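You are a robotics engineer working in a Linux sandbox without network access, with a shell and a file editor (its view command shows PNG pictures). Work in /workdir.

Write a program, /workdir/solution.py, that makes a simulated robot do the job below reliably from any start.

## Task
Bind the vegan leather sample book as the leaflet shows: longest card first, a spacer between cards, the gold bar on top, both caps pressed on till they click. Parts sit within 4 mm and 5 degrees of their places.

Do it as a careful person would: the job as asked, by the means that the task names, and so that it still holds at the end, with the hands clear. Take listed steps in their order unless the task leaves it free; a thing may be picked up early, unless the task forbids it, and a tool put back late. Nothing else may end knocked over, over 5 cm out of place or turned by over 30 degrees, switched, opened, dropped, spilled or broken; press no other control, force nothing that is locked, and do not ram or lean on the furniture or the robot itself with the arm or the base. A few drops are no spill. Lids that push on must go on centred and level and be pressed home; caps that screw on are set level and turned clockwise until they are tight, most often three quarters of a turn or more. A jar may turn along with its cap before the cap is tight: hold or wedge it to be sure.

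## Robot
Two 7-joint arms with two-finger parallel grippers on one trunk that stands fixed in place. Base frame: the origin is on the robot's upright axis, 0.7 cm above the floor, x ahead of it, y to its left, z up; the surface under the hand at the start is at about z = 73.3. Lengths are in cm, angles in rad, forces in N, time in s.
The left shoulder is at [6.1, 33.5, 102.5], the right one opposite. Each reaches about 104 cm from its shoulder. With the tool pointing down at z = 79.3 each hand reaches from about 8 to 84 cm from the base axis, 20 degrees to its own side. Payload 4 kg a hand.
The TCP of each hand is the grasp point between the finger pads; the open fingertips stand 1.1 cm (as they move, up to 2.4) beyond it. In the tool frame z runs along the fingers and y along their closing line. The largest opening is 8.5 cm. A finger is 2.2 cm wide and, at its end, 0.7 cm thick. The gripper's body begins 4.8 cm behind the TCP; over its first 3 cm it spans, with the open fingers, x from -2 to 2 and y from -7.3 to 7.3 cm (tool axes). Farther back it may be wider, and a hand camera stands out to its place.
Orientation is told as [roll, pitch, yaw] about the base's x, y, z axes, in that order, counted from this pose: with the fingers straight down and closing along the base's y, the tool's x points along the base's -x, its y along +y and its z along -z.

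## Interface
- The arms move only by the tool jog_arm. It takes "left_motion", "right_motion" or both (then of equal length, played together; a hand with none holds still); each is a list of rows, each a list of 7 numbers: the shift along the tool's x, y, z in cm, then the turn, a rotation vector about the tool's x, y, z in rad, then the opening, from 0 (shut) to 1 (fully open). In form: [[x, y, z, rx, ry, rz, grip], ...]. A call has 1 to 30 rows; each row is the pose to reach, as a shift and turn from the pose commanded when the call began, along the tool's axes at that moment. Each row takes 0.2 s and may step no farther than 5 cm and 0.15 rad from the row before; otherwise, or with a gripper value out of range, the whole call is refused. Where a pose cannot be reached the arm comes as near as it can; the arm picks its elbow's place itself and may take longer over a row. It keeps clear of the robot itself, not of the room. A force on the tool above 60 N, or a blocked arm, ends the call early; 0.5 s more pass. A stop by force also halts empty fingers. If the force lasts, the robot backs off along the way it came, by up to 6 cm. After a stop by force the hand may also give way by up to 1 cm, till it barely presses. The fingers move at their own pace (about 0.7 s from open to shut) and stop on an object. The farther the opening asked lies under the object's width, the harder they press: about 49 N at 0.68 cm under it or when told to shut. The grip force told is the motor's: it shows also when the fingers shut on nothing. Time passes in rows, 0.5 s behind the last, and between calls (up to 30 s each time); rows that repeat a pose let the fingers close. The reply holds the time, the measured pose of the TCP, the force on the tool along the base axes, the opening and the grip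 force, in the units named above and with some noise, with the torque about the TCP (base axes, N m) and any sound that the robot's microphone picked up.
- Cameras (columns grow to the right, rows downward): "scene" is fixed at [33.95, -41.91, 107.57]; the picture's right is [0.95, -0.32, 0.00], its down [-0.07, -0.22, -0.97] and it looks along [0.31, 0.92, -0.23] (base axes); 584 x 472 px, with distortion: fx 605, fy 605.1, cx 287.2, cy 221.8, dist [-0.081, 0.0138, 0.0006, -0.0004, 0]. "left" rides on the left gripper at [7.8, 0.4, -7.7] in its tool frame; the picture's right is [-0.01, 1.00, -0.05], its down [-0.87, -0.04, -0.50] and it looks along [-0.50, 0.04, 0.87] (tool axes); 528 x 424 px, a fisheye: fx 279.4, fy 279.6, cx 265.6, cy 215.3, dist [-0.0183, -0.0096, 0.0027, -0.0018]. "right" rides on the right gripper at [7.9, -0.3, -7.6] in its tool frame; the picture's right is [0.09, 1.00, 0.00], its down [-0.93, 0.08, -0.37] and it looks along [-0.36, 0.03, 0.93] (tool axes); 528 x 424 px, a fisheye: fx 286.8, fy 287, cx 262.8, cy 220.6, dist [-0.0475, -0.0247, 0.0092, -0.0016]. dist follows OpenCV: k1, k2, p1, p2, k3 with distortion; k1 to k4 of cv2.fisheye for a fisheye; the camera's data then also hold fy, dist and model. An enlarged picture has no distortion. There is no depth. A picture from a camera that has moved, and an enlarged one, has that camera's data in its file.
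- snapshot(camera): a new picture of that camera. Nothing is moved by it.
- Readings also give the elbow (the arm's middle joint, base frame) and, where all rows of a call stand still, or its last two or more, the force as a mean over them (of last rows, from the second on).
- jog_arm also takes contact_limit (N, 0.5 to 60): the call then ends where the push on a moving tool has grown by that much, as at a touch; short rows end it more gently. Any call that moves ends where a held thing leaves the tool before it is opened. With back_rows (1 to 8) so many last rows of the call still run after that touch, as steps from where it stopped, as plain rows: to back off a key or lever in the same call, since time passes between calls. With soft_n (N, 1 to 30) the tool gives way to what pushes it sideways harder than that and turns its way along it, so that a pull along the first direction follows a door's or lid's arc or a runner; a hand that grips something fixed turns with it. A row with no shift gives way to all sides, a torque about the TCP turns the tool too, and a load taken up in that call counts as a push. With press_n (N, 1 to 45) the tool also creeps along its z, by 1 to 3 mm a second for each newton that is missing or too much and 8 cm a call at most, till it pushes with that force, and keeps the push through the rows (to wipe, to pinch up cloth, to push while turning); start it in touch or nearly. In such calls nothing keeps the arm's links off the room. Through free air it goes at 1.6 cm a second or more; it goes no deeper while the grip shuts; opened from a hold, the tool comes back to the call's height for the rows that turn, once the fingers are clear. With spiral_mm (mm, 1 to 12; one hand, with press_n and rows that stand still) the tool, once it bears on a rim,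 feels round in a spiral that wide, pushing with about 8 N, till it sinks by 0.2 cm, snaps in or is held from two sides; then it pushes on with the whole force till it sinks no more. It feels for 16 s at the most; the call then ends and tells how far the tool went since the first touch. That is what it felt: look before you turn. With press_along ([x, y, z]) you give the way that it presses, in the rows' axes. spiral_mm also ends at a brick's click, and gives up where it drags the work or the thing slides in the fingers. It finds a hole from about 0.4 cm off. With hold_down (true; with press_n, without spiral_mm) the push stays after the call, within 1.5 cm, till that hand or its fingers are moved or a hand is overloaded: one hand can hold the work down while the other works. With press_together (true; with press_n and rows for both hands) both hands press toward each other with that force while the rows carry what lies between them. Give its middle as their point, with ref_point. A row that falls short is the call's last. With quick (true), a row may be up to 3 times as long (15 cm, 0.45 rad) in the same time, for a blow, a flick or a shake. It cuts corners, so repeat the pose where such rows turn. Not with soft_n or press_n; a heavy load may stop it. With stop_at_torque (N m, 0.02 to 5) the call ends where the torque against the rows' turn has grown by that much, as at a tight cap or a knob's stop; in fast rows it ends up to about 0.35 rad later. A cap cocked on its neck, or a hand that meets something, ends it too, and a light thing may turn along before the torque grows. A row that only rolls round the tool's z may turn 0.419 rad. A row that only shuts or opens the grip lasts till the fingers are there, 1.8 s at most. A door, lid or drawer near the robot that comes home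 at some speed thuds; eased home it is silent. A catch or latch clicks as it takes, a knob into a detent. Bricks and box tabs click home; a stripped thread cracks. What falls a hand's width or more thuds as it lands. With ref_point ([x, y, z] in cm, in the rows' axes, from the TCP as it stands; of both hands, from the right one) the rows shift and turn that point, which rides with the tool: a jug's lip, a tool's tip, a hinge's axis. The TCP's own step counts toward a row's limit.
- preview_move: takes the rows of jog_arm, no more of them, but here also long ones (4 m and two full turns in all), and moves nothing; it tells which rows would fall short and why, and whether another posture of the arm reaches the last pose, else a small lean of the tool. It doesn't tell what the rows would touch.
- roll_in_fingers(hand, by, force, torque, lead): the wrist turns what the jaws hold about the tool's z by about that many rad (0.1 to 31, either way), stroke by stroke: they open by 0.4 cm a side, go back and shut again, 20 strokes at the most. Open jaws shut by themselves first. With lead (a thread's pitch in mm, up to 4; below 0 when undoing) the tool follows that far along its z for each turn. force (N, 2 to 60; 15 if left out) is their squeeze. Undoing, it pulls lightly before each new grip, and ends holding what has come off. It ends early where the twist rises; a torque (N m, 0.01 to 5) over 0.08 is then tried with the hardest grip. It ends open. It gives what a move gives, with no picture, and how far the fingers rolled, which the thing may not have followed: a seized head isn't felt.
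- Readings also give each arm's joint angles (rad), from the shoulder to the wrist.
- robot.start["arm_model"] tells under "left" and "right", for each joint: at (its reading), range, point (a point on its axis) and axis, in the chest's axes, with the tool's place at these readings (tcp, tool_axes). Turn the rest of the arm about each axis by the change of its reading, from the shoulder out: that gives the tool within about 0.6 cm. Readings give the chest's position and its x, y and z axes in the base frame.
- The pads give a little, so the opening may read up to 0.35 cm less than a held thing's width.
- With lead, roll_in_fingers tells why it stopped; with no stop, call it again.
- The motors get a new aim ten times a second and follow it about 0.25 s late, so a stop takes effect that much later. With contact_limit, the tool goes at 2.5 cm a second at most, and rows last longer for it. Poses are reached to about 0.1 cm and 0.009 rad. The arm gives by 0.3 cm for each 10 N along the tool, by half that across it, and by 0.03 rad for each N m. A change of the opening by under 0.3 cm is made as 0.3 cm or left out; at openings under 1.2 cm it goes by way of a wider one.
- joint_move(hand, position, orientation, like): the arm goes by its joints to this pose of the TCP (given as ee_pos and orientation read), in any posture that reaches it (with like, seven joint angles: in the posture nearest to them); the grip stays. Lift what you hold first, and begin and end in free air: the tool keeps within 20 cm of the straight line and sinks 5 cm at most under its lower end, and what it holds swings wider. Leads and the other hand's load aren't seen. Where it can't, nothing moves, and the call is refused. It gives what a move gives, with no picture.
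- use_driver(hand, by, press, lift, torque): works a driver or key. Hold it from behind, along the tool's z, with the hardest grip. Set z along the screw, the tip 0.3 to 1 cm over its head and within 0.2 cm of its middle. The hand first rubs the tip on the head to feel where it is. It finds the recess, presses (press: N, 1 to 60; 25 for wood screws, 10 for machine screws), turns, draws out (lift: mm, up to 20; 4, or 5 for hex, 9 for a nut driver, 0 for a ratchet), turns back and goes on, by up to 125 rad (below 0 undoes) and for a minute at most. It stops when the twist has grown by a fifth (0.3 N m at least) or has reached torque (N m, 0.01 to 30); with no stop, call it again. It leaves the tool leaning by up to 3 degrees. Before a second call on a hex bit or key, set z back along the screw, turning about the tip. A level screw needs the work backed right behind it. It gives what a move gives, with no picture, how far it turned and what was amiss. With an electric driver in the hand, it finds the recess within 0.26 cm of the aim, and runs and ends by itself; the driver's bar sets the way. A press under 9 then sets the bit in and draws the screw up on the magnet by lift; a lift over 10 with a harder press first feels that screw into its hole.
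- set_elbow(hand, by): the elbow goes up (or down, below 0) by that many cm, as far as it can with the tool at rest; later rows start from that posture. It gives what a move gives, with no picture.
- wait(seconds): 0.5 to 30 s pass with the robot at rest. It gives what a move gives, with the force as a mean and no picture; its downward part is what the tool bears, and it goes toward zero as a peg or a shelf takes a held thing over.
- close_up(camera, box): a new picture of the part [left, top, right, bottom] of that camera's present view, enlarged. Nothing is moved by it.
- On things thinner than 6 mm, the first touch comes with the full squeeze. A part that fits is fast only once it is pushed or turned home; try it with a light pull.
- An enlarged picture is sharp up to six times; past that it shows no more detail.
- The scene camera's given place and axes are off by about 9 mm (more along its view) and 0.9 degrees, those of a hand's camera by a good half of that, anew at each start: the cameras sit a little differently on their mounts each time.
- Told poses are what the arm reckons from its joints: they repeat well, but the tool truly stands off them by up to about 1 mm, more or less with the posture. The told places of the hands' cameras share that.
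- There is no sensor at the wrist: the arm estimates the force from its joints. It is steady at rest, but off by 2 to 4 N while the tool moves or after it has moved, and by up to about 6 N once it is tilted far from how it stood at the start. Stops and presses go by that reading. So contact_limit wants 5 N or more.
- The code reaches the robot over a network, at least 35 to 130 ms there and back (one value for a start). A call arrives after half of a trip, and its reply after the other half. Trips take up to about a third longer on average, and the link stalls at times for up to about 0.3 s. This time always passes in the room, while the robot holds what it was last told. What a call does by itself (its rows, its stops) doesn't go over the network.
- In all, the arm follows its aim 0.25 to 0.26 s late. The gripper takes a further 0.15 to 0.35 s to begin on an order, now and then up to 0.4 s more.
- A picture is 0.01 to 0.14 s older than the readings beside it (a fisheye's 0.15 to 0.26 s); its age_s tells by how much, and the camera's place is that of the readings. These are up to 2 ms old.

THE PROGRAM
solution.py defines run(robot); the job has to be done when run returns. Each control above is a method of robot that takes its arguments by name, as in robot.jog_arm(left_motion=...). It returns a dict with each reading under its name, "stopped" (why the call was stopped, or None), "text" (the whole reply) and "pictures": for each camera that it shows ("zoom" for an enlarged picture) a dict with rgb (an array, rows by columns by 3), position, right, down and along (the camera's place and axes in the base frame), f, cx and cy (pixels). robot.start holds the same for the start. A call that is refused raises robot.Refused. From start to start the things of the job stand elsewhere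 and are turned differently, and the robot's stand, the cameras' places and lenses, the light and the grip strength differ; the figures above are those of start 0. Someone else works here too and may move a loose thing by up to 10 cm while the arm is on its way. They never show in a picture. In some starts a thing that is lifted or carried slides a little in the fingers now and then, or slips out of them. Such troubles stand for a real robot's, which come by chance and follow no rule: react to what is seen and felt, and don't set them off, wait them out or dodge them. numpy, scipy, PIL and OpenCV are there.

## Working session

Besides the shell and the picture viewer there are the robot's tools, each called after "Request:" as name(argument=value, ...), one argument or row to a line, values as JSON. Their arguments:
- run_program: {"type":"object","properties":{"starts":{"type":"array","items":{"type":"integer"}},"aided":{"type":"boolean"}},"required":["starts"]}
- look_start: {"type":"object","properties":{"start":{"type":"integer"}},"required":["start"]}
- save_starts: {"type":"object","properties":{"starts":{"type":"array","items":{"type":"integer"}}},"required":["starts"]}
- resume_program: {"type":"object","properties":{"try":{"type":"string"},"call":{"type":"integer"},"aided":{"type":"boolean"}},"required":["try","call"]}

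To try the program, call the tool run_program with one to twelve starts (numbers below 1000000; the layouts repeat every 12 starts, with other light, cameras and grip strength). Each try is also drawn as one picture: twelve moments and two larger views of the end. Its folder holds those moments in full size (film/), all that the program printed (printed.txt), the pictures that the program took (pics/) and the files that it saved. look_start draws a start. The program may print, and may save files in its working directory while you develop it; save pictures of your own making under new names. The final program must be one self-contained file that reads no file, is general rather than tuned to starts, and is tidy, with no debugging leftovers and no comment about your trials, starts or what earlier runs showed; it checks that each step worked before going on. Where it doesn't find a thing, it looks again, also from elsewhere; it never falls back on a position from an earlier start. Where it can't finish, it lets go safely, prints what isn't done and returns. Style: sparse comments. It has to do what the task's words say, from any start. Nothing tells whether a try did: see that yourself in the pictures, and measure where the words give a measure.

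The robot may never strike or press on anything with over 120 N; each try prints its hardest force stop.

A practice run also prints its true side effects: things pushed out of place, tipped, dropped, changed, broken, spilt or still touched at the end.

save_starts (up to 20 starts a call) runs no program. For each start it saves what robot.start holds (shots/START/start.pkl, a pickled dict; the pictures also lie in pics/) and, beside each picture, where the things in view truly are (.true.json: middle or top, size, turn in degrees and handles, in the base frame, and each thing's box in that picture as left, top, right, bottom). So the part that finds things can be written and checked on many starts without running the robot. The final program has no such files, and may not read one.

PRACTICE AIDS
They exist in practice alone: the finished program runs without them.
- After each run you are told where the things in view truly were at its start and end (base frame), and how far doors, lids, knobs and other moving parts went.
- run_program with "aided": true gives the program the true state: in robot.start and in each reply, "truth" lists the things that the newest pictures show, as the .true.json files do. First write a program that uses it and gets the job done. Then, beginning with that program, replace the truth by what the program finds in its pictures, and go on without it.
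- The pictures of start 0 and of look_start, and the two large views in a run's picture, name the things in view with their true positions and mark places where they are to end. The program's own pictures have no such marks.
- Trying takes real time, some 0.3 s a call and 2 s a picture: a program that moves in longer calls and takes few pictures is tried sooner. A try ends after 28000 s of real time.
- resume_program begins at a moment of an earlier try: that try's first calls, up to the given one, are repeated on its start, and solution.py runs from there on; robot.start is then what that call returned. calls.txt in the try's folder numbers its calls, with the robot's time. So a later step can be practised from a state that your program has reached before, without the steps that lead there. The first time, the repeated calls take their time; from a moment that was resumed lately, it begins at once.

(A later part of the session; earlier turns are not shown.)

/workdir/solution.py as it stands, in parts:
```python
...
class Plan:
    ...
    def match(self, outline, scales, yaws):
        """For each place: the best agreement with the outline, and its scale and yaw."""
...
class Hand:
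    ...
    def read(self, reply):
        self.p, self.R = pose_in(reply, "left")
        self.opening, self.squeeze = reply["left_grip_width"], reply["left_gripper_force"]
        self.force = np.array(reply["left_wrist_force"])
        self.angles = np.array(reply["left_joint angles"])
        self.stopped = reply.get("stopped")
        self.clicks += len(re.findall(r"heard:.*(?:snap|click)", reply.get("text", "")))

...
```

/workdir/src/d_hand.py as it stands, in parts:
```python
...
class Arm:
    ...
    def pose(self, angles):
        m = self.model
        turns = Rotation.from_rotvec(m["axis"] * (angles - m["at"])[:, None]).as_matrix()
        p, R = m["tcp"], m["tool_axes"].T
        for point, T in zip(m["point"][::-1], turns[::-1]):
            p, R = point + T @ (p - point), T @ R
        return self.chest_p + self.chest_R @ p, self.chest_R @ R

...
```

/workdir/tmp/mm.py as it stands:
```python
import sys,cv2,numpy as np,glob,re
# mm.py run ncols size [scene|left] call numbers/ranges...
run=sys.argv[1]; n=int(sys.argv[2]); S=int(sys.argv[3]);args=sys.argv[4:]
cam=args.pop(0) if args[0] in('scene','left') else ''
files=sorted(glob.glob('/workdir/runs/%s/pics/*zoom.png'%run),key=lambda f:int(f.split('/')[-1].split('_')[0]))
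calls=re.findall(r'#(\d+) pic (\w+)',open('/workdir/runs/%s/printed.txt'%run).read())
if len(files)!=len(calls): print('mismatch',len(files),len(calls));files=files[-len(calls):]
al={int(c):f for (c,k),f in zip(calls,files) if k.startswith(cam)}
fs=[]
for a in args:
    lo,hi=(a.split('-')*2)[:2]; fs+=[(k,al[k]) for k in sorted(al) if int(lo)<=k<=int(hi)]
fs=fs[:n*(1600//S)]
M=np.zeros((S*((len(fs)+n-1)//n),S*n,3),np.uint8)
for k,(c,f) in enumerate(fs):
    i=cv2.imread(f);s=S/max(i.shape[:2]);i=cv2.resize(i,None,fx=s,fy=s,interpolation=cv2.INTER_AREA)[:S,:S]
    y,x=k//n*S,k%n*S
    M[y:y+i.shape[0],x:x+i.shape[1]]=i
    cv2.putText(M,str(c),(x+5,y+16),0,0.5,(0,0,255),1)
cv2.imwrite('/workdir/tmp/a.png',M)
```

```bash
cd /workdir; cat > tmp/lg.sh <<'EOF'
#!/bin/bash
# lg.sh run from to
awk -v a=$2 -v b=$3 '/^  #[0-9]/{n=substr($1,2)+0} n>=a && n<=b' /workdir/runs/$1/printed.txt | grep -v ' wait .*\]$\| wait .*far: [0-9]*$' | sed 's/q \[[^]]*\]//; s/stops so far: [0-9]*//; s/yaw //g; s/tilt //g; s/; the commanded pose.*//; s/(left hand)//; s/  */ /g' | cut -c1-${4:-170}
EOF
chmod +x tmp/lg.sh; tmp/lg.sh 019_start55 484 560 | grep -v 'pic\|^tips$'; python3 tmp/mm.py 019_start55 5 300 486-548
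```

```text
 #484 jog_arm [77.81, 39.89, 81.74] F [0.0, -2.9, 2.1] w 6.32 0.0 
 #485 jog_arm [77.79, 39.91, 84.46] F [-1.4, -2.5, 0.3] w 6.32 0.2 
placed <bar [77.79 39.82 80.11] -76.2 0.0 0.0 s0.965 q0.90> <bar [77.8 39.77 80.05] -76.2 -0.0 0.2 s0.965 q0.99> bar
===== cap
 #488 joint_move [70.17, 46.37, 84.46] F [0.2, -0.9, 2.4] w 6.32 0.1 
 #489 joint_move [62.56, 52.83, 84.49] F [-0.1, -2.1, 1.5] w 6.32 0.2 
seen <cap [62.77 52.96 74.9 ] 0.0 0.0 -0.0 s0.965 q0.96>
 #492 jog_arm [62.6, 52.93, 78.72] F [-1.1, -1.3, 3.6] w 2.44 0.0 
close <cap [62.78 52.92 74.9 ] 18.9 -0.0 -0.0 s0.968 q1.00>
grasp 5.600 2.448
 #495 jog_arm [62.67, 52.9, 78.33] F [-0.3, -2.0, 3.5] w 2.44 0.0 
 #496 jog_arm [62.6, 52.88, 76.59] F [-0.4, -2.4, 2.6] w 2.44 0.0 
 #497 jog_arm [62.59, 52.88, 76.59] F [-0.4, -2.5, 2.7] w 1.45 36.7 
 #498 jog_arm [62.58, 52.87, 84.52] F [-0.1, -1.2, -1.6] w 1.45 36.9 
 #499 joint_move [68.4, 50.25, 84.47] F [-0.6, -2.5, 2.0] w 1.45 37.3 
 #500 joint_move [74.23, 47.47, 84.52] F [-1.8, -1.8, 0.8] w 1.45 36.8 
tips <posts [77.79 39.79 80.89] -76.2 0.0 0.0 s0.965 q0.97>
posts now <posts [77.79 39.8 80.89] -76.2 -0.0 0.0 s0.965 q1.00>
held <cap [74.26 47.33 82.85] -76.2 0.1 0.2 s0.965 q1.00> <cap [74.27 47.33 82.85] -75.7 0.1 0.2 s0.964 q0.79>
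 #503 jog_arm [76.11, 39.61, 84.01] F [-1.4, -0.6, 1.3] w 1.45 37.5 
 #504 jog_arm [76.15, 39.6, 83.16] F [-0.6, -1.7, 1.0] w 1.45 36.6 
 #505 jog_arm [76.17, 39.63, 83.11] F [-0.7, -2.6, 2.0] w 1.45 36.7 stopped in row 5 : the force on the tool changed by as much as was asked
 #506 jog_arm [76.13, 39.62, 83.11] F [-0.3, -2.9, 3.3] w 1.45 36.5 
 #508 jog_arm [76.15, 39.63, 83.04] F [-1.7, -2.1, 4.3] w 1.45 36.9 
 #510 jog_arm [76.1, 39.58, 82.91] F [0.4, -3.1, 0.2] w 1.45 37.0 
 #512 jog_arm [76.08, 39.62, 82.82] F [0.8, -2.1, -0.2] w 1.45 37.4 
clicked False
 #514 jog_arm [76.09, 39.61, 82.84] F [0.4, -2.2, -0.3] w 2.09 0.0 
 #515 jog_arm [76.12, 39.62, 84.52] F [0.6, -1.3, 4.0] w 2.09 0.0 
 #516 jog_arm [76.17, 39.22, 85.42] F [0.9, -1.8, 1.3] w 2.09 0.1 
 #517 jog_arm [76.19, 39.24, 85.44] F [0.9, -2.0, 2.1] w 0.0 29.7 
 #518 jog_arm [76.12, 39.25, 84.49] F [0.6, -2.5, 2.5] w 0.0 29.8 
 #519 jog_arm [76.27, 39.25, 84.25] F [-1.6, -2.5, 7.6] w 0.0 26.6 
 #520 jog_arm [76.19, 39.25, 84.26] F [-0.3, -2.0, 3.3] w 0.0 27.2 
 #522 jog_arm [76.16, 39.24, 84.14] F [-1.0, -1.3, 3.2] w 0.0 26.9 heard: snap
 #524 jog_arm [76.14, 39.27, 85.36] F [0.0, 0.6, -0.9] w 0.0 29.3 
===== cap
 #526 joint_move [70.81, 40.62, 85.45] F [-0.7, -2.8, 1.2] w 0.0 30.2 
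 #527 joint_move [65.47, 41.97, 85.41] F [-0.3, -1.8, 0.6] w 0.0 29.2 
seen <cap [65.63 42. 74.9 ] 0.4 0.0 0.0 s0.965 q0.86>
 #530 jog_arm [65.49, 41.99, 78.77] F [1.4, -1.1, 0.5] w 2.49 0.1 
close <cap [65.63 42. 74.9 ] 8.1 -0.0 -0.0 s0.966 q1.00>
grasp 5.600 2.448
 #533 jog_arm [65.5, 41.99, 78.37] F [-0.3, -1.0, 2.6] w 2.49 0.1 
 #534 jog_arm [65.45, 42.02, 76.53] F [-0.7, -1.5, 4.9] w 2.49 0.0 
 #535 jog_arm [65.44, 42.02, 76.52] F [-0.6, -1.4, 4.9] w 1.45 37.0 
 #536 jog_arm [65.41, 42.03, 85.43] F [-1.9, -1.6, 2.6] w 1.45 37.3 
 #537 joint_move [70.04, 35.16, 90.65] F [0.0, -3.3, 2.9] w 1.45 36.1 
 #540 joint_move [66.99, 52.97, 90.63] F [2.0, -3.8, 2.3] w 1.45 36.1 
boards <base [76.79 45.94 75.48] 108.4 0.0 0.0 s0.965 q0.34> <base [75.69 49.25 75.48] 108.6 0.0 -0.0 s0.965 q0.22> <base [76.39 45.91 75.48] 105.7 -0.0 -0.0 s0.965 q0.53
 #543 joint_move [72.48, 35.32, 84.43] F [-1.6, -2.8, 3.0] w 1.45 37.3 
tips <posts [77.75 39.89 80.89] -80.3 0.0 0.0 s0.965 q0.59>
 #546 joint_move [71.7, 43.31, 84.46] F [0.6, -4.1, 2.3] w 1.45 37.1 
tips <posts [77.73 39.89 80.89] -80.3 0.0 0.0 s0.965 q0.60>
posts <base [78.08 39.87 80.89] -74.3 0.0 0.0 s0.965 q0.53> <posts [77.73 39.91 80.89] -81.3 -0.0 0.0 s0.965 q0.61> 73.747
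TROUBLE the posts were not seen
 #550 jog_arm [71.68, 43.3, 85.41] F [-1.9, -3.3, 3.3] w 1.45 37.0 
 #551 joint_move [65.43, 42.07, 85.43] F [0.4, -2.1, 1.4] w 1.45 36.4 
 #552 jog_arm [65.43, 42.05, 76.53] F [1.3, -2.8, 3.6] w 1.45 36.7 
 #553 jog_arm [65.43, 42.04, 76.53] F [1.2, -2.8, 3.3] w 2.03 0.1 
 #554 jog_arm [65.41, 42.02, 85.43] F [1.2, -1.5, 0.1] w 2.03 0.0 
DRAW 2.500
 #555 joint_move [77.1, 42.44, 85.34] F [-2.5, -3.2, 1.9] w 2.03 0.0 
 #556 jog_arm [77.12, 42.41, 85.38] F [-3.1, -3.3, 1.9] w 0.0 26.6 
 #557 jog_arm [77.09, 42.37, 83.76] F [0.7, -2.5, 2.9] w 0.0 26.5 
 #558 jog_arm [77.09, 42.38, 82.29] F [-0.9, -0.4, 2.6] w 0.0 27.2 
 #559 jog_arm [77.09, 42.37, 82.25] F [-1.0, -0.2, 10.7] w 0.0 26.8 
 #560 jog_arm [74.9, 42.01, 82.58] F [3.8, -3.3, 12.1] w 0.0 26.8 
```

View /workdir/tmp/a.png

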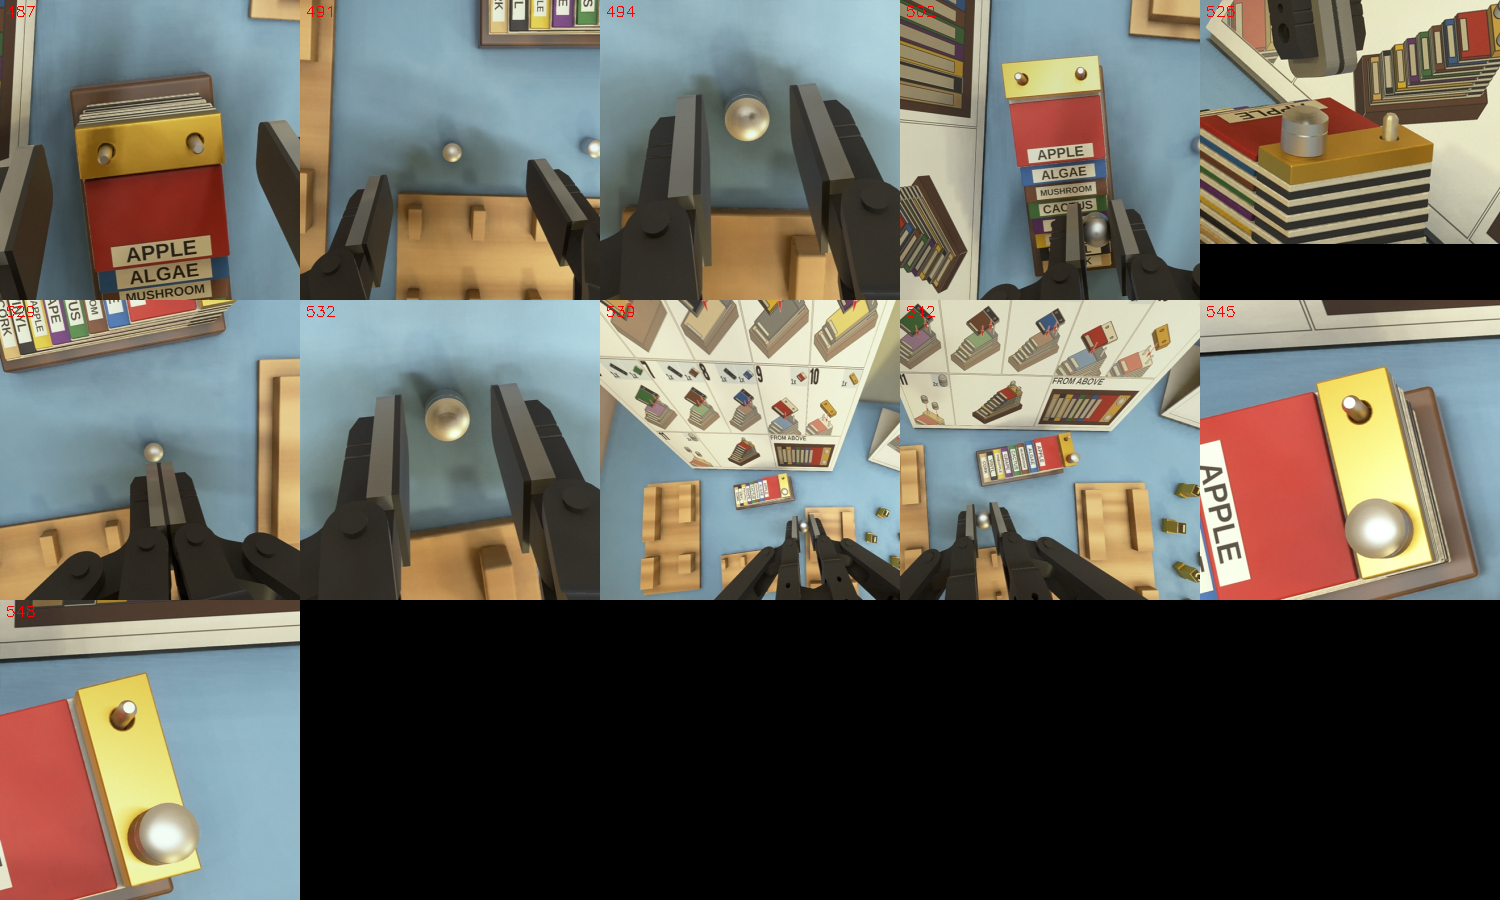

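```bash
cd /workdir; tmp/lg.sh 019_start56 226 310 135 | grep -v 'pic\|^tips\|^stock\|^paper\|^seen\|^grasp\|^posts' | sed 's/F \[[^]]*\]//; s/the held thing left.*/LEFT/' ; grep -m1 -o 'the held thing left.*' runs/019_start56/printed.txt; python3 tmp/mm.py 019_start56 6 260 222-310
```

```text
close <card3 [72.97 64.31 76.76] -2.7 0.0 0.4 s0.960 q0.99>
 #227 jog_arm [68.8, 64.53, 80.23]  w 6.29 0.1 
 #228 jog_arm [68.85, 64.52, 78.48]  w 6.29 0.0 
 #229 jog_arm [68.84, 64.52, 78.47]  w 5.35 2.3 
 #231 jog_arm [68.84, 64.52, 78.48]  w 5.64 0.1 
 #232 jog_arm [68.84, 64.53, 78.47]  w 5.35 5.0 stopped in row 3 : LEFT
 #234 jog_arm [68.88, 64.51, 85.16]  w 5.23 0.1 stopped in row 6 : LEFT
 #235 jog_arm [68.85, 64.47, 85.66]  w 5.23 0.1 
TROUBLE it slipped out of the fingers
 #237 jog_arm [68.85, 64.47, 85.65]  w 6.12 0.1 
draw 0
lean 0.349
 #238 joint_move [65.6, 52.85, 91.86]  w 6.12 0.1 
 #241 joint_move [57.68, 69.0, 91.89]  w 6.12 0.0 
 #244 joint_move [68.78, 64.55, 85.62]  w 6.12 0.1 
 #247 jog_arm [68.74, 64.45, 80.66]  w 6.43 0.0 
close <card3 [72.88 64.32 76.77] -1.5 -0.1 0.5 s0.960 q0.99>
 #250 jog_arm [68.72, 64.44, 80.29]  w 6.43 0.0 
 #251 jog_arm [68.73, 64.41, 78.46]  w 6.43 0.2 
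 #252 jog_arm [68.72, 64.42, 78.46]  w 5.35 0.0 stopped in row 3 : LEFT
 #254 jog_arm [68.72, 64.42, 78.46]  w 5.69 0.0 
 #255 jog_arm [68.72, 64.42, 78.45]  w 5.33 16.4 
 #257 jog_arm [68.65, 64.38, 85.68]  w 4.61 8.2 
 #258 joint_move [70.83, 60.85, 85.26]  w 5.21 0.1 stopped : LEFT
TROUBLE it slipped out of the fingers
 #260 jog_arm [70.73, 60.98, 85.19]  w 6.07 0.0 
 #261 jog_arm [70.67, 61.1, 85.59]  w 6.07 0.0 
draw 0
lean 0.349
 #262 joint_move [68.73, 55.43, 88.72]  w 6.07 0.1 
 #263 joint_move [66.86, 49.73, 91.93]  w 6.07 0.0 
 #266 joint_move [59.78, 66.28, 91.89]  w 6.07 0.1 
 #269 joint_move [65.78, 62.78, 85.68]  w 6.07 0.1 
 #272 jog_arm [65.75, 62.8, 81.14]  w 6.41 0.1 
close <card3 [73.58 60.46 77.3 ] -16.5 -0.7 -2.5 s0.960 q1.00>
 #275 jog_arm [65.72, 62.77, 80.84]  w 6.41 0.1 
 #276 jog_arm [65.72, 62.84, 78.94]  w 6.41 0.1 
 #277 jog_arm [65.7, 62.79, 78.98]  w 5.45 0.1 stopped in row 3 : LEFT
 #279 jog_arm [65.69, 62.79, 78.98]  w 5.69 0.1 
 #280 jog_arm [65.68, 62.8, 79.1]  w 5.33 31.7 
 #282 jog_arm [65.7, 62.75, 78.98]  w 5.71 0.0 
 #283 jog_arm [65.7, 62.8, 79.06]  w 4.44 3.6 
 #285 jog_arm [65.65, 62.72, 82.13]  w 5.4 0.1 stopped in row 3 : LEFT
 #286 jog_arm [65.64, 62.74, 85.62]  w 5.35 0.1 
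TROUBLE it slipped out of the fingers
 #288 jog_arm [65.66, 62.74, 85.64]  w 6.29 0.0 
draw 0
lean 0.349
 #289 joint_move [64.04, 56.96, 88.73]  w 6.29 0.0 
 #290 joint_move [62.45, 51.18, 91.94]  w 6.29 0.1 
 #293 joint_move [54.52, 67.38, 91.88]  w 6.29 0.2 
 #296 joint_move [66.02, 62.6, 85.66]  w 6.29 0.1 
 #299 jog_arm [66.04, 62.5, 80.73]  w 6.29 0.1 
close <card3 [73.9 60.36 76.85] -15.5 -0.6 -0.0 s0.960 q1.00>
 #302 jog_arm [66.09, 62.53, 80.27]  w 6.29 0.0 
 #303 jog_arm [66.05, 62.56, 78.7]  w 6.29 0.7 
 #304 jog_arm [66.06, 62.62, 78.86]  w 5.4 4.0 stopped in row 3 : LEFT
 #306 jog_arm [66.08, 62.56, 78.82]  w 5.69 0.0 
 #307 jog_arm [66.09, 62.58, 78.86]  w 5.4 3.9 stopped in row 3 : LEFT
 #309 jog_arm [66.09, 62.57, 78.86]  w 5.76 0.1 
 #310 jog_arm [66.09, 62.57, 78.87]  w 5.35 3.1 
the held thing left the tool; the commanded pose is now the measured one
```

View /workdir/tmp/a.png

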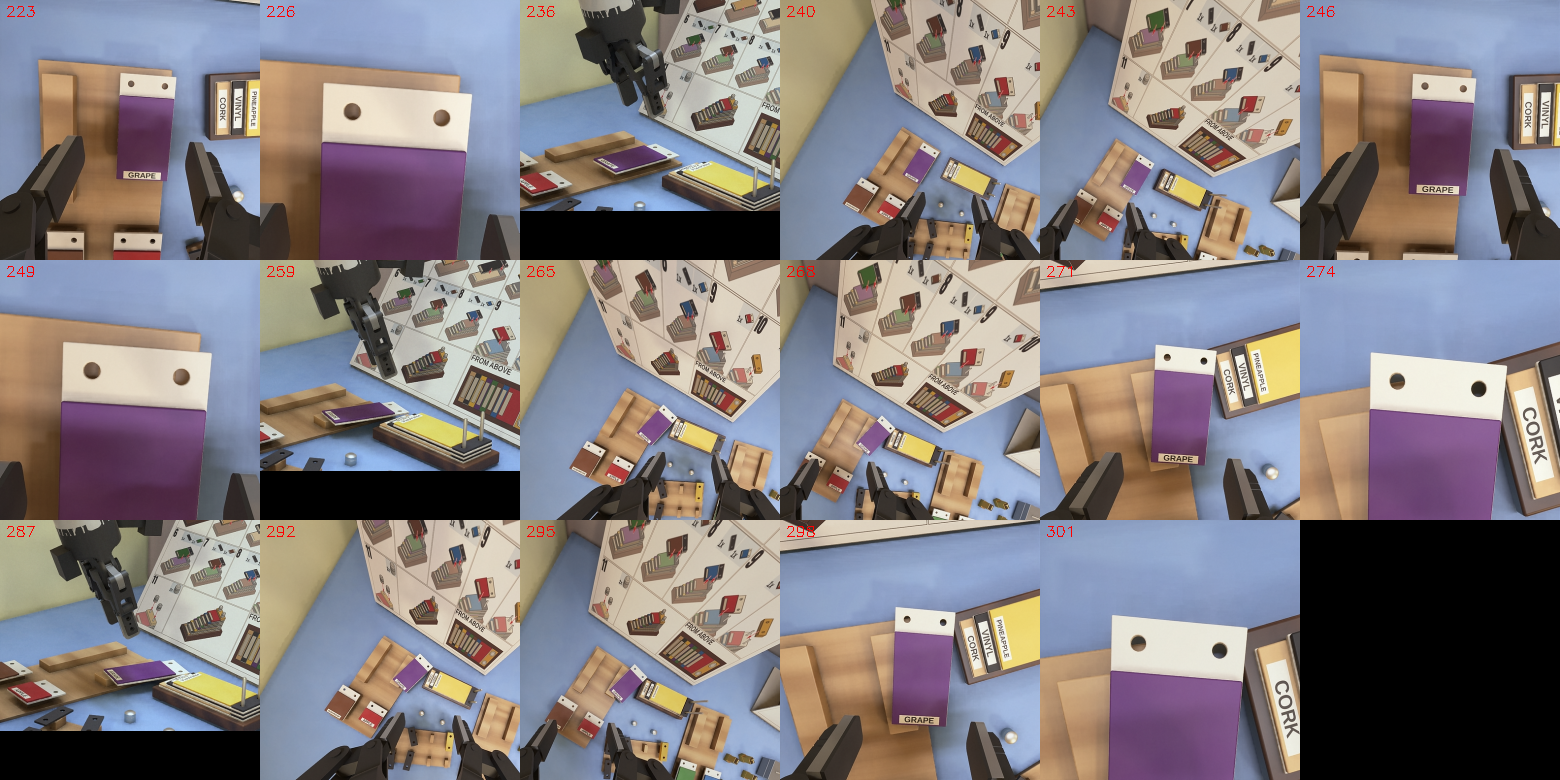

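```bash
cd /workdir; python3 - <<'EOF'
import re,glob
for d in sorted(glob.glob('runs/019_*')):
    L=open(d+'/printed.txt').read().splitlines(); sc=float(re.search(r'cal \[.*\] (\S+)','\n'.join(L)).group(1))
    cap=[float(m) for m in re.findall(r' w 1\.[3-6]\d* (\S+)','\n'.join(L))]
    print(d[-2:],'W %.2f'%(5.6*sc),'capF',max(cap))
    out=[];on=False
    for l in L:
        if l.startswith('close <card'): on=True;k=0;cur=[]
        m=re.match(r'  #\d+ (\w+).* w (\S+) (\S+)',l)
        if on and m:
            k+=1
            if k>2: cur.append(('|' if m.group(1)=='jog_arm' else '')+m.group(2)[2:]+'/'+m.group(3)+('!' if 'stopped' in l else ''))
            if m.group(1)=='joint_move': on=False; out.append(' '.join(cur))
    if d[-2:] in('56','52','55'): print('\n'.join('   '+o[:150] for o in out))
EOF
cat tmp/exp_head.py - > solution.py <<'EOF'
def run(robot):
    def g(o,n=1):
        r=robot.jog_arm(left_motion=[[0,0,0,0,0,0,o/8.5]]*n); return "%.2f/%.1f%s"%(r["left_grip_width"],r["left_gripper_force"],"!" if r["stopped"] else "")
    def w():
        r=robot.wait(seconds=0.5); return "%.2f/%.1f"%(r["left_grip_width"],r["left_gripper_force"])
    for o in (5.46,5.43,5.40,5.38,5.36,5.34,5.32,5.30,5.28,5.26,5.24,5.22):
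        a=g(o+0.35); w()
        print(o,a,g(o),w(),w(),w())
    g(6.2)
EOF
```

```text
52 W 39.20 capF 75.3
   |92/0.1 92/0.0 |33/0.1 |92/5.5 92/5.5 |92/5.4 92/5.6
   |92/4.7 92/4.6 |33/0.0 |92/1.3 92/0.5 |33/0.1 |88/4.1 88/4.6 |88/4.1 88/4.0
   |92/4.7 92/5.3 |33/0.1 |92/1.0 92/0.9 |33/0.0 |92/6.0 92/6.5 |92/5.5 92/5.9
   |88/3.1 88/3.0 |88/2.9 88/2.9
   |88/3.2 88/3.8 |4/0.1 |92/2.4 92/2.2 |33/0.1 |88/3.6 88/3.8 |88/3.1 88/3.2
   |88/3.1 88/3.4 |88/4.0 88/3.5
   |88/3.3 88/3.9 |29/0.1 |92/1.7 92/1.8 |33/0.0 |88/3.4 88/3.7 |88/3.0 88/3.7
   |88/2.6 88/2.2 |29/0.0 |88/6.3 88/6.5 |88/6.5 88/6.1
53 W 39.20 capF 57.3
54 W 39.20 capF 66.2
55 W 39.20 capF 37.5
   |39/2.8 39/2.9 |39/3.2 39/3.0
   |39/2.4 39/2.9 |39/2.7 39/3.0
   |45/2.1 45/2.7 |45/3.0 45/2.9
   |39/2.2 39/2.3 |39/2.3 39/2.8
   |45/2.9 45/2.9 |45/2.7 45/2.8
   |39/2.6 39/2.1 |8/0.1 |39/3.4 39/3.3 |39/3.3 39/3.0
   |39/2.7 39/2.8 |39/3.2 39/2.3
   |39/2.6 39/2.4 |39/2.2 39/2.5
56 W 39.20 capF 33.3
   |35/1.2 35/1.0 |76/0.1 |35/3.0 35/2.7 |35/2.8 35/3.4
   |35/2.3 35/2.1 |76/0.1 |35/2.9 35/2.8 |35/3.3 35/3.7
   |35/2.7 35/2.4 |35/2.4 35/2.2
   |35/2.3 35/2.1 |64/0.1 |35/5.0! 35/2.8 |23/0.1! |23/0.1 |12/0.1 12/0.1
   |35/0.0! 35/0.0 |69/0.0 |33/16.4 35/4.5 |61/8.2 21/0.1!
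   |45/0.1! 35/17.5 |69/0.1 |33/31.7 33/1.5 |71/0.0 |44/3.6 21/9.6 |4/0.1! |35/0.1 |29/0.0 29/0.0
   |4/4.0! 4/4.9 |69/0.0 |4/3.9! 35/4.1 |76/0.1 |35/3.1 35/3.6 |35/3.3 35/3.8
   |35/2.3 35/2.6 |35/2.3 35/2.4
   |35/1.9 35/2.3 |35/2.3 35/1.8
   |35/2.6 35/2.4 |35/2.7 35/2.6
   |35/2.6 35/2.2 |64/0.1 |35/9.1! 28/31.0 |21/0.1! |21/0.0 |07/0.0 07/0.1
   |35/4.1 35/4.5 |71/0.0 |35/3.4 35/3.3 |35/3.1 35/3.5
57 W 39.20 capF 38.2
59 W 39.20 capF 93.2
60 W 39.20 capF 93.3
```

Request:
resume_program(
  try="019_start56",
  call=228,
)

```text
start 56: the program ran to its end; ended at 425 s after 73 calls; force stops 0; side effects: none; picture: runs/020_start56/film.png
truly, at the start (base frame, cm): sample book base middle [71.4, 50.2, 78.6], turned -175.0 degrees; cork sample card middle [67.0, 73.2, 76.9], turned -93.0 degrees; spacer strip middle [45.3, 54.8, 76.8], turned 24.0 degrees; vinyl sample card middle [69.1, 35.5, 76.9], turned -80.0 degrees; spacer strip middle [47.3, 50.3, 76.8], turned 14.0 degrees; pineapple sample card middle [71.3, 27.1, 76.9], turned -80.0 degrees; spacer strip middle [49.1, 44.6, 76.8], turned 20.0 degrees; grape sample card middle [68.5, 64.5, 76.9], turned -93.0 degrees; spacer strip middle [50.9, 39.7, 76.8], turned 18.0 degrees; cactus sample card middle [53.9, 32.8, 76.9], turned -80.0 degrees; spacer strip middle [51.6, 57.6, 76.8], turned -163.0 degrees; mushroom sample card middle [52.8, 73.9, 76.9], turned -93.0 degrees; spacer strip middle [53.7, 52.6, 76.8], turned 41.0 degrees; algae sample card middle [56.6, 24.5, 76.9], turned -80.0 degrees; spacer strip middle [55.7, 47.2, 76.8], turned -137.0 degrees; apple sample card middle [53.7, 65.2, 76.9], turned -93.0 degrees
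truly, at the end (base frame, cm): sample book base middle [71.4, 50.2, 78.6], turned -176.0 degrees; cork sample card middle [71.3, 50.3, 77.0], turned -176.0 degrees; spacer strip middle [45.3, 54.8, 76.8], turned 24.0 degrees; vinyl sample card middle [71.4, 49.6, 77.5], turned -176.0 degrees; spacer strip middle [47.3, 50.3, 76.8], turned 14.0 degrees; pineapple sample card middle [71.5, 49.0, 78.0], turned -176.0 degrees; spacer strip middle [71.8, 43.9, 77.6], turned 4.0 degrees; grape sample card middle [68.6, 64.5, 76.9], turned -93.0 degrees; spacer strip middle [71.8, 44.0, 78.2], turned 4.0 degrees; cactus sample card middle [53.9, 32.8, 76.9], turned -80.0 degrees; spacer strip middle [51.6, 57.6, 76.8], turned -163.0 degrees; mushroom sample card middle [52.8, 73.9, 76.9], turned -93.0 degrees; spacer strip middle [53.7, 52.6, 76.8], turned 41.0 degrees; algae sample card middle [56.6, 24.5, 76.9], turned -80.0 degrees; spacer strip middle [71.8, 44.0, 77.1], turned -176.0 degrees; apple sample card middle [53.7, 65.2, 76.9], turned -93.0 degrees
5.46 5.88/0.1 5.47/0.1 5.47/0.0 5.47/0.1 5.47/0.0
5.43 5.81/0.0 5.47/0.1 5.47/0.1 5.47/0.0 5.47/0.1
5.4 5.81/0.1 5.40/0.0 5.40/0.0 5.40/0.1 5.40/0.0
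5.38 5.81/0.1 5.40/0.1 5.40/0.0 5.40/0.2 5.40/0.0
5.36 5.69/0.0 5.40/0.0 5.40/0.0 5.40/0.1 5.40/0.2
5.34 5.69/0.1 5.40/0.2 5.40/0.2 5.40/0.1 5.40/0.1
5.32 5.69/0.2 5.40/0.0 5.40/0.0 5.40/0.1 5.40/0.1
5.3 5.69/0.0 5.35/2.3 5.35/2.1 5.35/2.3 5.35/1.7
5.28 5.64/0.1 5.35/3.4 5.35/3.0 5.35/3.2 5.35/3.4
5.26 5.64/0.0 5.35/3.3 5.35/3.4 5.35/3.4 5.35/3.6
5.24 5.64/0.1 5.35/3.0 5.35/2.8 5.35/2.8 5.35/3.1
5.22 5.64/0.1 5.35/4.8 5.33/1.7 5.33/1.8 5.33/2.2
```

```bash
cd /workdir; tmp/lg.sh 019_start60 512 600 150 | grep -v 'pic\|^tips\|^paper\|^grasp\|^posts\|^draw\|^lean' | sed 's/F \[[^]]*\]//; s/the held thing left.*/LEFT/' | awk '!/jog_arm|joint_move/ || /stopped|heard/ || /#52[01]|#56[02]/';  tmp/lg.sh 019_start53 526 700 130 | grep -v 'pic\|^paper\|^grasp\|^draw\|^lean\|^boards' | sed 's/F \[[^]]*\]//; s/the held thing left.*/LEFT/' | awk '!/jog_arm|joint_move/ || /stopped|heard/' | uniq -c | head -24; python3 tmp/mm.py 019_start60 6 260 515-534 558-572 594-602; cp tmp/a.png tmp/b.png; python3 tmp/mm.py 019_start53 6 260 526-545 586-590 700-706; python3 -c "
import cv2,numpy as np
cv2.imwrite('/workdir/tmp/a.png',np.vstack([cv2.imread('/workdir/tmp/b.png'),cv2.imread('/workdir/tmp/a.png')]))"
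```

```text
seen <bar [61.74 29.53 75.59] 83.7 -0.1 -0.0 s0.983 q0.99>
close <bar [61.73 29.53 75.55] 83.9 0.2 0.6 s0.983 q0.89>
 #520 jog_arm [61.66, 29.11, 76.89]  w 5.51 24.5 
 #521 jog_arm [61.66, 29.05, 84.13]  w 5.51 24.5 
 #522 joint_move [68.74, 31.37, 83.73]  w 5.25 0.0 stopped : LEFT
TROUBLE it slipped out of the fingers
stock <bar [68.12 30.44 73.74] 53.6 0.0 0.3 s0.983 q1.00>
stock <cap [75.8 44.22 74.42] -26.4 -0.0 -0.0 s0.983 q0.93>
stock <cap [79.94 23.57 74.42] 6.7 -0.0 -0.0 s0.983 q0.90>
seen <bar [68. 30.39 73.76] 53.5 -0.0 -0.1 s0.983 q1.00>
close <bar [67.98 30.37 73.75] 53.6 -0.1 0.5 s0.983 q0.77>
held <bar [81.29 35.27 81.86] 3.4 -0.3 -0.0 s0.983 q0.77> <bar [81.27 35.29 81.67] 3.0 0.2 4.2 s0.983 q0.87>
held <bar [87.16 35.57 81.55] 3.1 -0.1 -0.0 s0.983 q0.87> <bar [87.22 35.55 81.59] 2.9 1.6 0.4 s0.983 q0.80>
held <bar [87.13 35.58 80.41] 3.1 -0.1 -0.0 s0.983 q0.87> <bar [87.16 35.58 80.39] 3.3 -0.5 2.2 s0.983 q0.86>
placed <bar [87.14 35.6 79.72] 3.2 0.0 -0.0 s0.983 q0.77> <bar [87.11 35.57 79.51] 2.8 0.1 0.7 s0.983 q0.79> bar
===== cap
seen <cap [75.73 44.25 74.42] -2.4 0.0 -0.0 s0.983 q0.94>
 #562 jog_arm [75.06, 44.15, 78.19]  w 2.47 0.1 
close <cap [75.79 44.1 74.42] 8.7 -0.0 -0.0 s0.983 q0.00>
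TROUBLE it did not stay where it was seen
seen <cap [79.91 23.69 74.42] -4.0 0.0 0.0 s0.983 q0.94>
close <cap [79.89 23.69 74.42] -7.6 0.0 0.0 s0.985 q1.00>
held <cap [81.59 33.61 82.44] 3.1 -0.0 0.3 s0.983 q1.00> <cap [81.56 33.62 82.44] 3.1 -0.0 0.3 s0.985 q0.97>
 #586 jog_arm [86.66, 33.92, 82.6]  w 1.48 92.9 heard: snap
clicked True
===== cap
seen
NOT THERE <cap [75.73 44.25 74.42] 8.7 0.0 0.0 s0.983 q0.94>
stock <cap [68.49 46.54 74.42] 39.8 -0.0 -0.0 s0.983 q0.94>
      1 ===== cap
      1 seen <cap [73.58 36.83 74.85] -0.1 0.0 -0.0 s1.049 q0.94>
      1 close <cap [73.61 36.83 74.85] 92.8 0.0 -0.0 s1.049 q1.00>
     13 tips
      1  #590 joint_move [56.41, 41.3, 84.9]  w 0.0 45.7 stopped : LEFT
      1 tips <posts [70.42 42.75 81.35] 173.3 0.0 0.0 s1.049 q0.55>
      1 tips <posts [81.85 44.1 81.35] 0.5 0.0 0.0 s1.049 q0.57>
      1 tips <posts [81.9 44.13 81.35] 0.5 0.0 0.0 s1.049 q0.56>
      1 posts <base [81.22 44.23 81.35] 4.5 -0.0 0.0 s1.049 q0.48> <posts [81.83 44.11 81.35] -0.1 -0.0 -0.0 s1.049 q0.49> 73.586
      9 tips
      1 tips <posts [81.88 44.08 81.35] 1.0 0.0 0.0 s1.049 q0.56>
      1 tips <posts [81.93 44.13 81.35] 1.0 0.0 0.0 s1.049 q0.56>
      1 posts <base [82.03 45.11 81.35] 5.0 -0.0 0.0 s1.049 q0.54> <posts [81.89 44.11 81.3 ] 1.0 -0.0 -0.0 s1.049 q0.46> 73.537
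      3 tips
      1 tips <posts [81.89 44.07 81.35] 1.1 0.0 0.0 s1.049 q0.55>
      1 tips <posts [81.89 44.14 81.35] 1.1 0.0 0.0 s1.049 q0.56>
      1 posts <base [80.26 44.17 81.35] 5.1 0.0 -0.0 s1.049 q0.33> <posts [81.89 44.12 81.25] 0.3 -0.0 -0.0 s1.049 q0.56> 73.486
      1 TROUBLE it slipped out of the fingers
```

View /workdir/tmp/a.png

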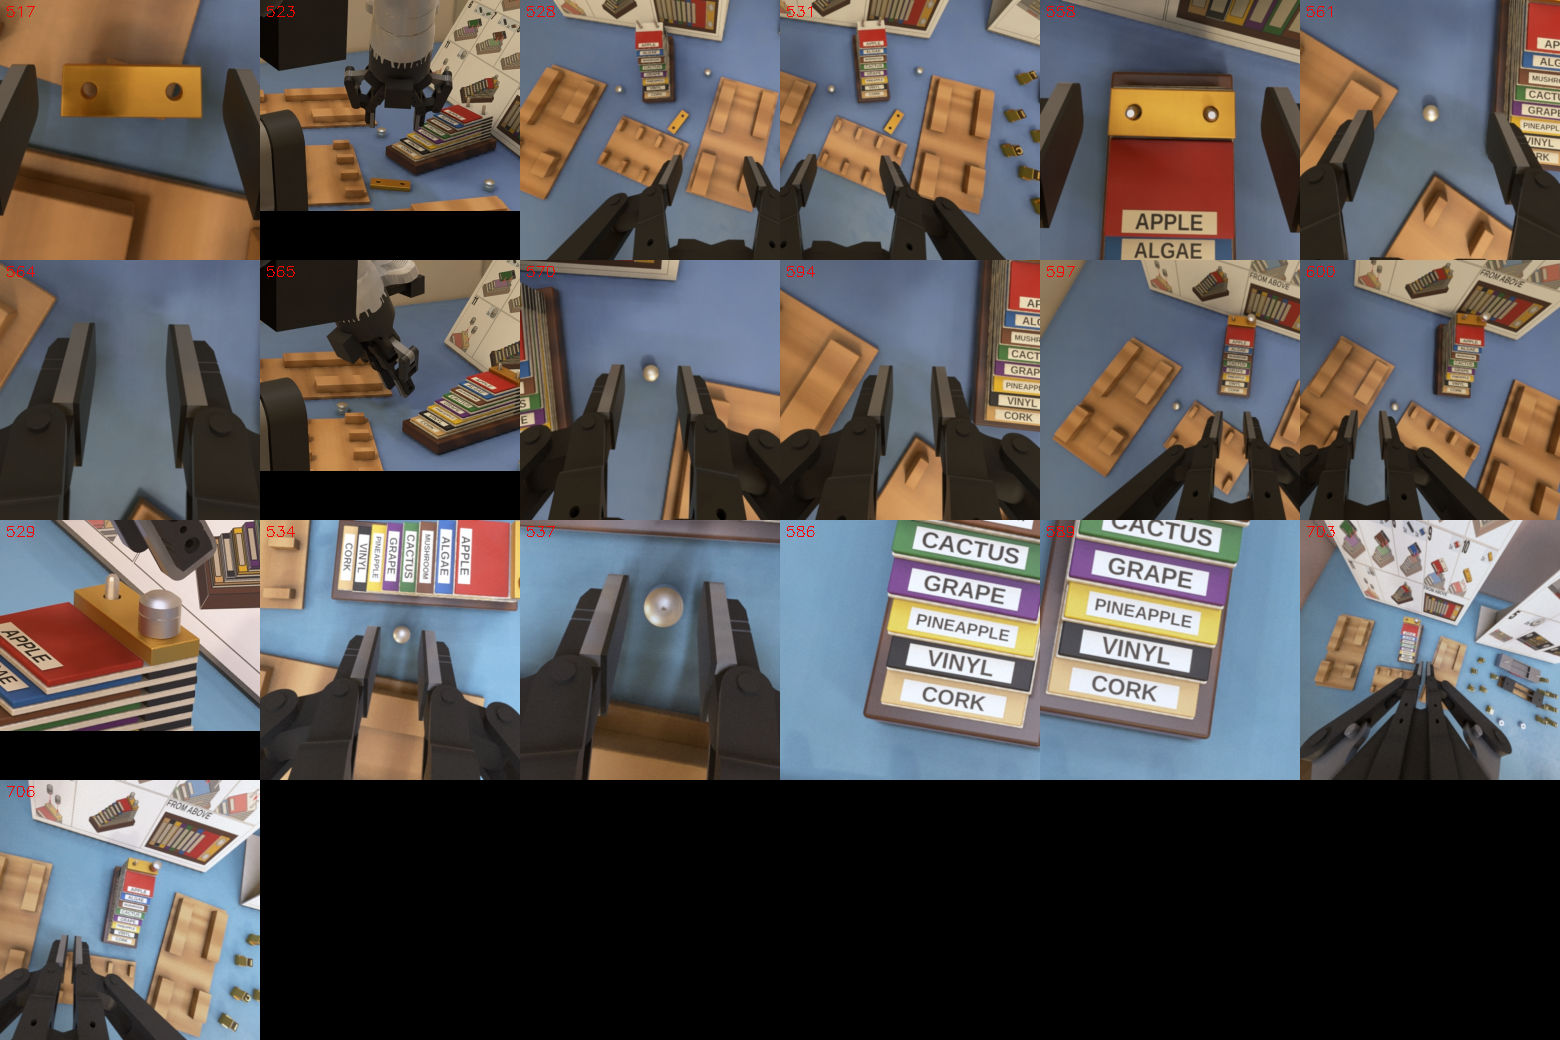

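```bash
cd /workdir; tmp/lg.sh 019_start57 474 560 150 | grep '^held\|^tips\|AGAIN\|^close\|^placed' | head -14; python3 tmp/mm.py 019_start57 4 380 476-490; cp tmp/a.png tmp/b.png;  python3 tmp/mm.py 019_start53 4 380 544-552 716-730; python3 -c "
import cv2,numpy as np
cv2.imwrite('/workdir/tmp/a.png',np.vstack([cv2.imread('/workdir/tmp/b.png')[:380],cv2.imread('/workdir/tmp/a.png')[:380]]))"
```

```text
close <bar [48.98 43.6 75.83] -98.6 -0.6 0.5 s0.956 q0.80>
tips <posts [72.97 50.65 80.76] -12.5 0.0 0.0 s0.956 q0.97>
held <bar [67.07 52. 83.12] -12.7 0.1 -0.3 s0.956 q0.80> <bar [67.08 52.03 83.24] -12.6 -0.1 -1.0 s0.956 q0.93>
held <bar [73. 50.66 81.72] -12.7 0.1 -0.2 s0.956 q0.93> <bar [72.92 50.68 81.45] -12.6 0.7 -0.2 s0.956 q0.81>
held <bar [72.91 50.63 80.58] -12.7 0.1 -0.2 s0.956 q0.93> <bar [72.78 50.64 80.05] -12.3 -0.3 0.8 s0.956 q0.85>
AGAIN entry -0.034
tips <posts [72.94 50.63 80.76] -12.6 0.0 0.0 s0.956 q0.96>
held <bar [66.89 51.99 83.19] -12.7 0.1 -0.2 s0.956 q0.93> <bar [66.92 52.03 83.22] -12.6 0.6 -0.1 s0.956 q0.87>
held <bar [72.98 50.64 81.74] -12.6 0.0 -0.1 s0.956 q0.87> <bar [72.88 50.62 81.52] -12.5 0.0 -0.5 s0.956 q0.82>
held <bar [72.97 50.64 80.56] -12.6 0.0 -0.1 s0.956 q0.87> <bar [72.77 50.59 80.06] -12.7 0.5 1.3 s0.956 q0.90>
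AGAIN entry -0.017
tips <posts [72.91 50.6 80.76] -12.7 0.0 0.0 s0.956 q0.97>
held <bar [66.91 51.98 83.23] -12.6 -0.0 -0.1 s0.956 q0.87> <bar [66.86 51.93 83.23] -12.7 0.3 -0.3 s0.956 q0.85>
held <bar [72.9 50.63 80.54] -12.7 0.2 -0.3 s0.956 q0.85> <bar [72.79 50.62 80.09] -12.8 0.5 0.8 s0.956 q0.94>
```

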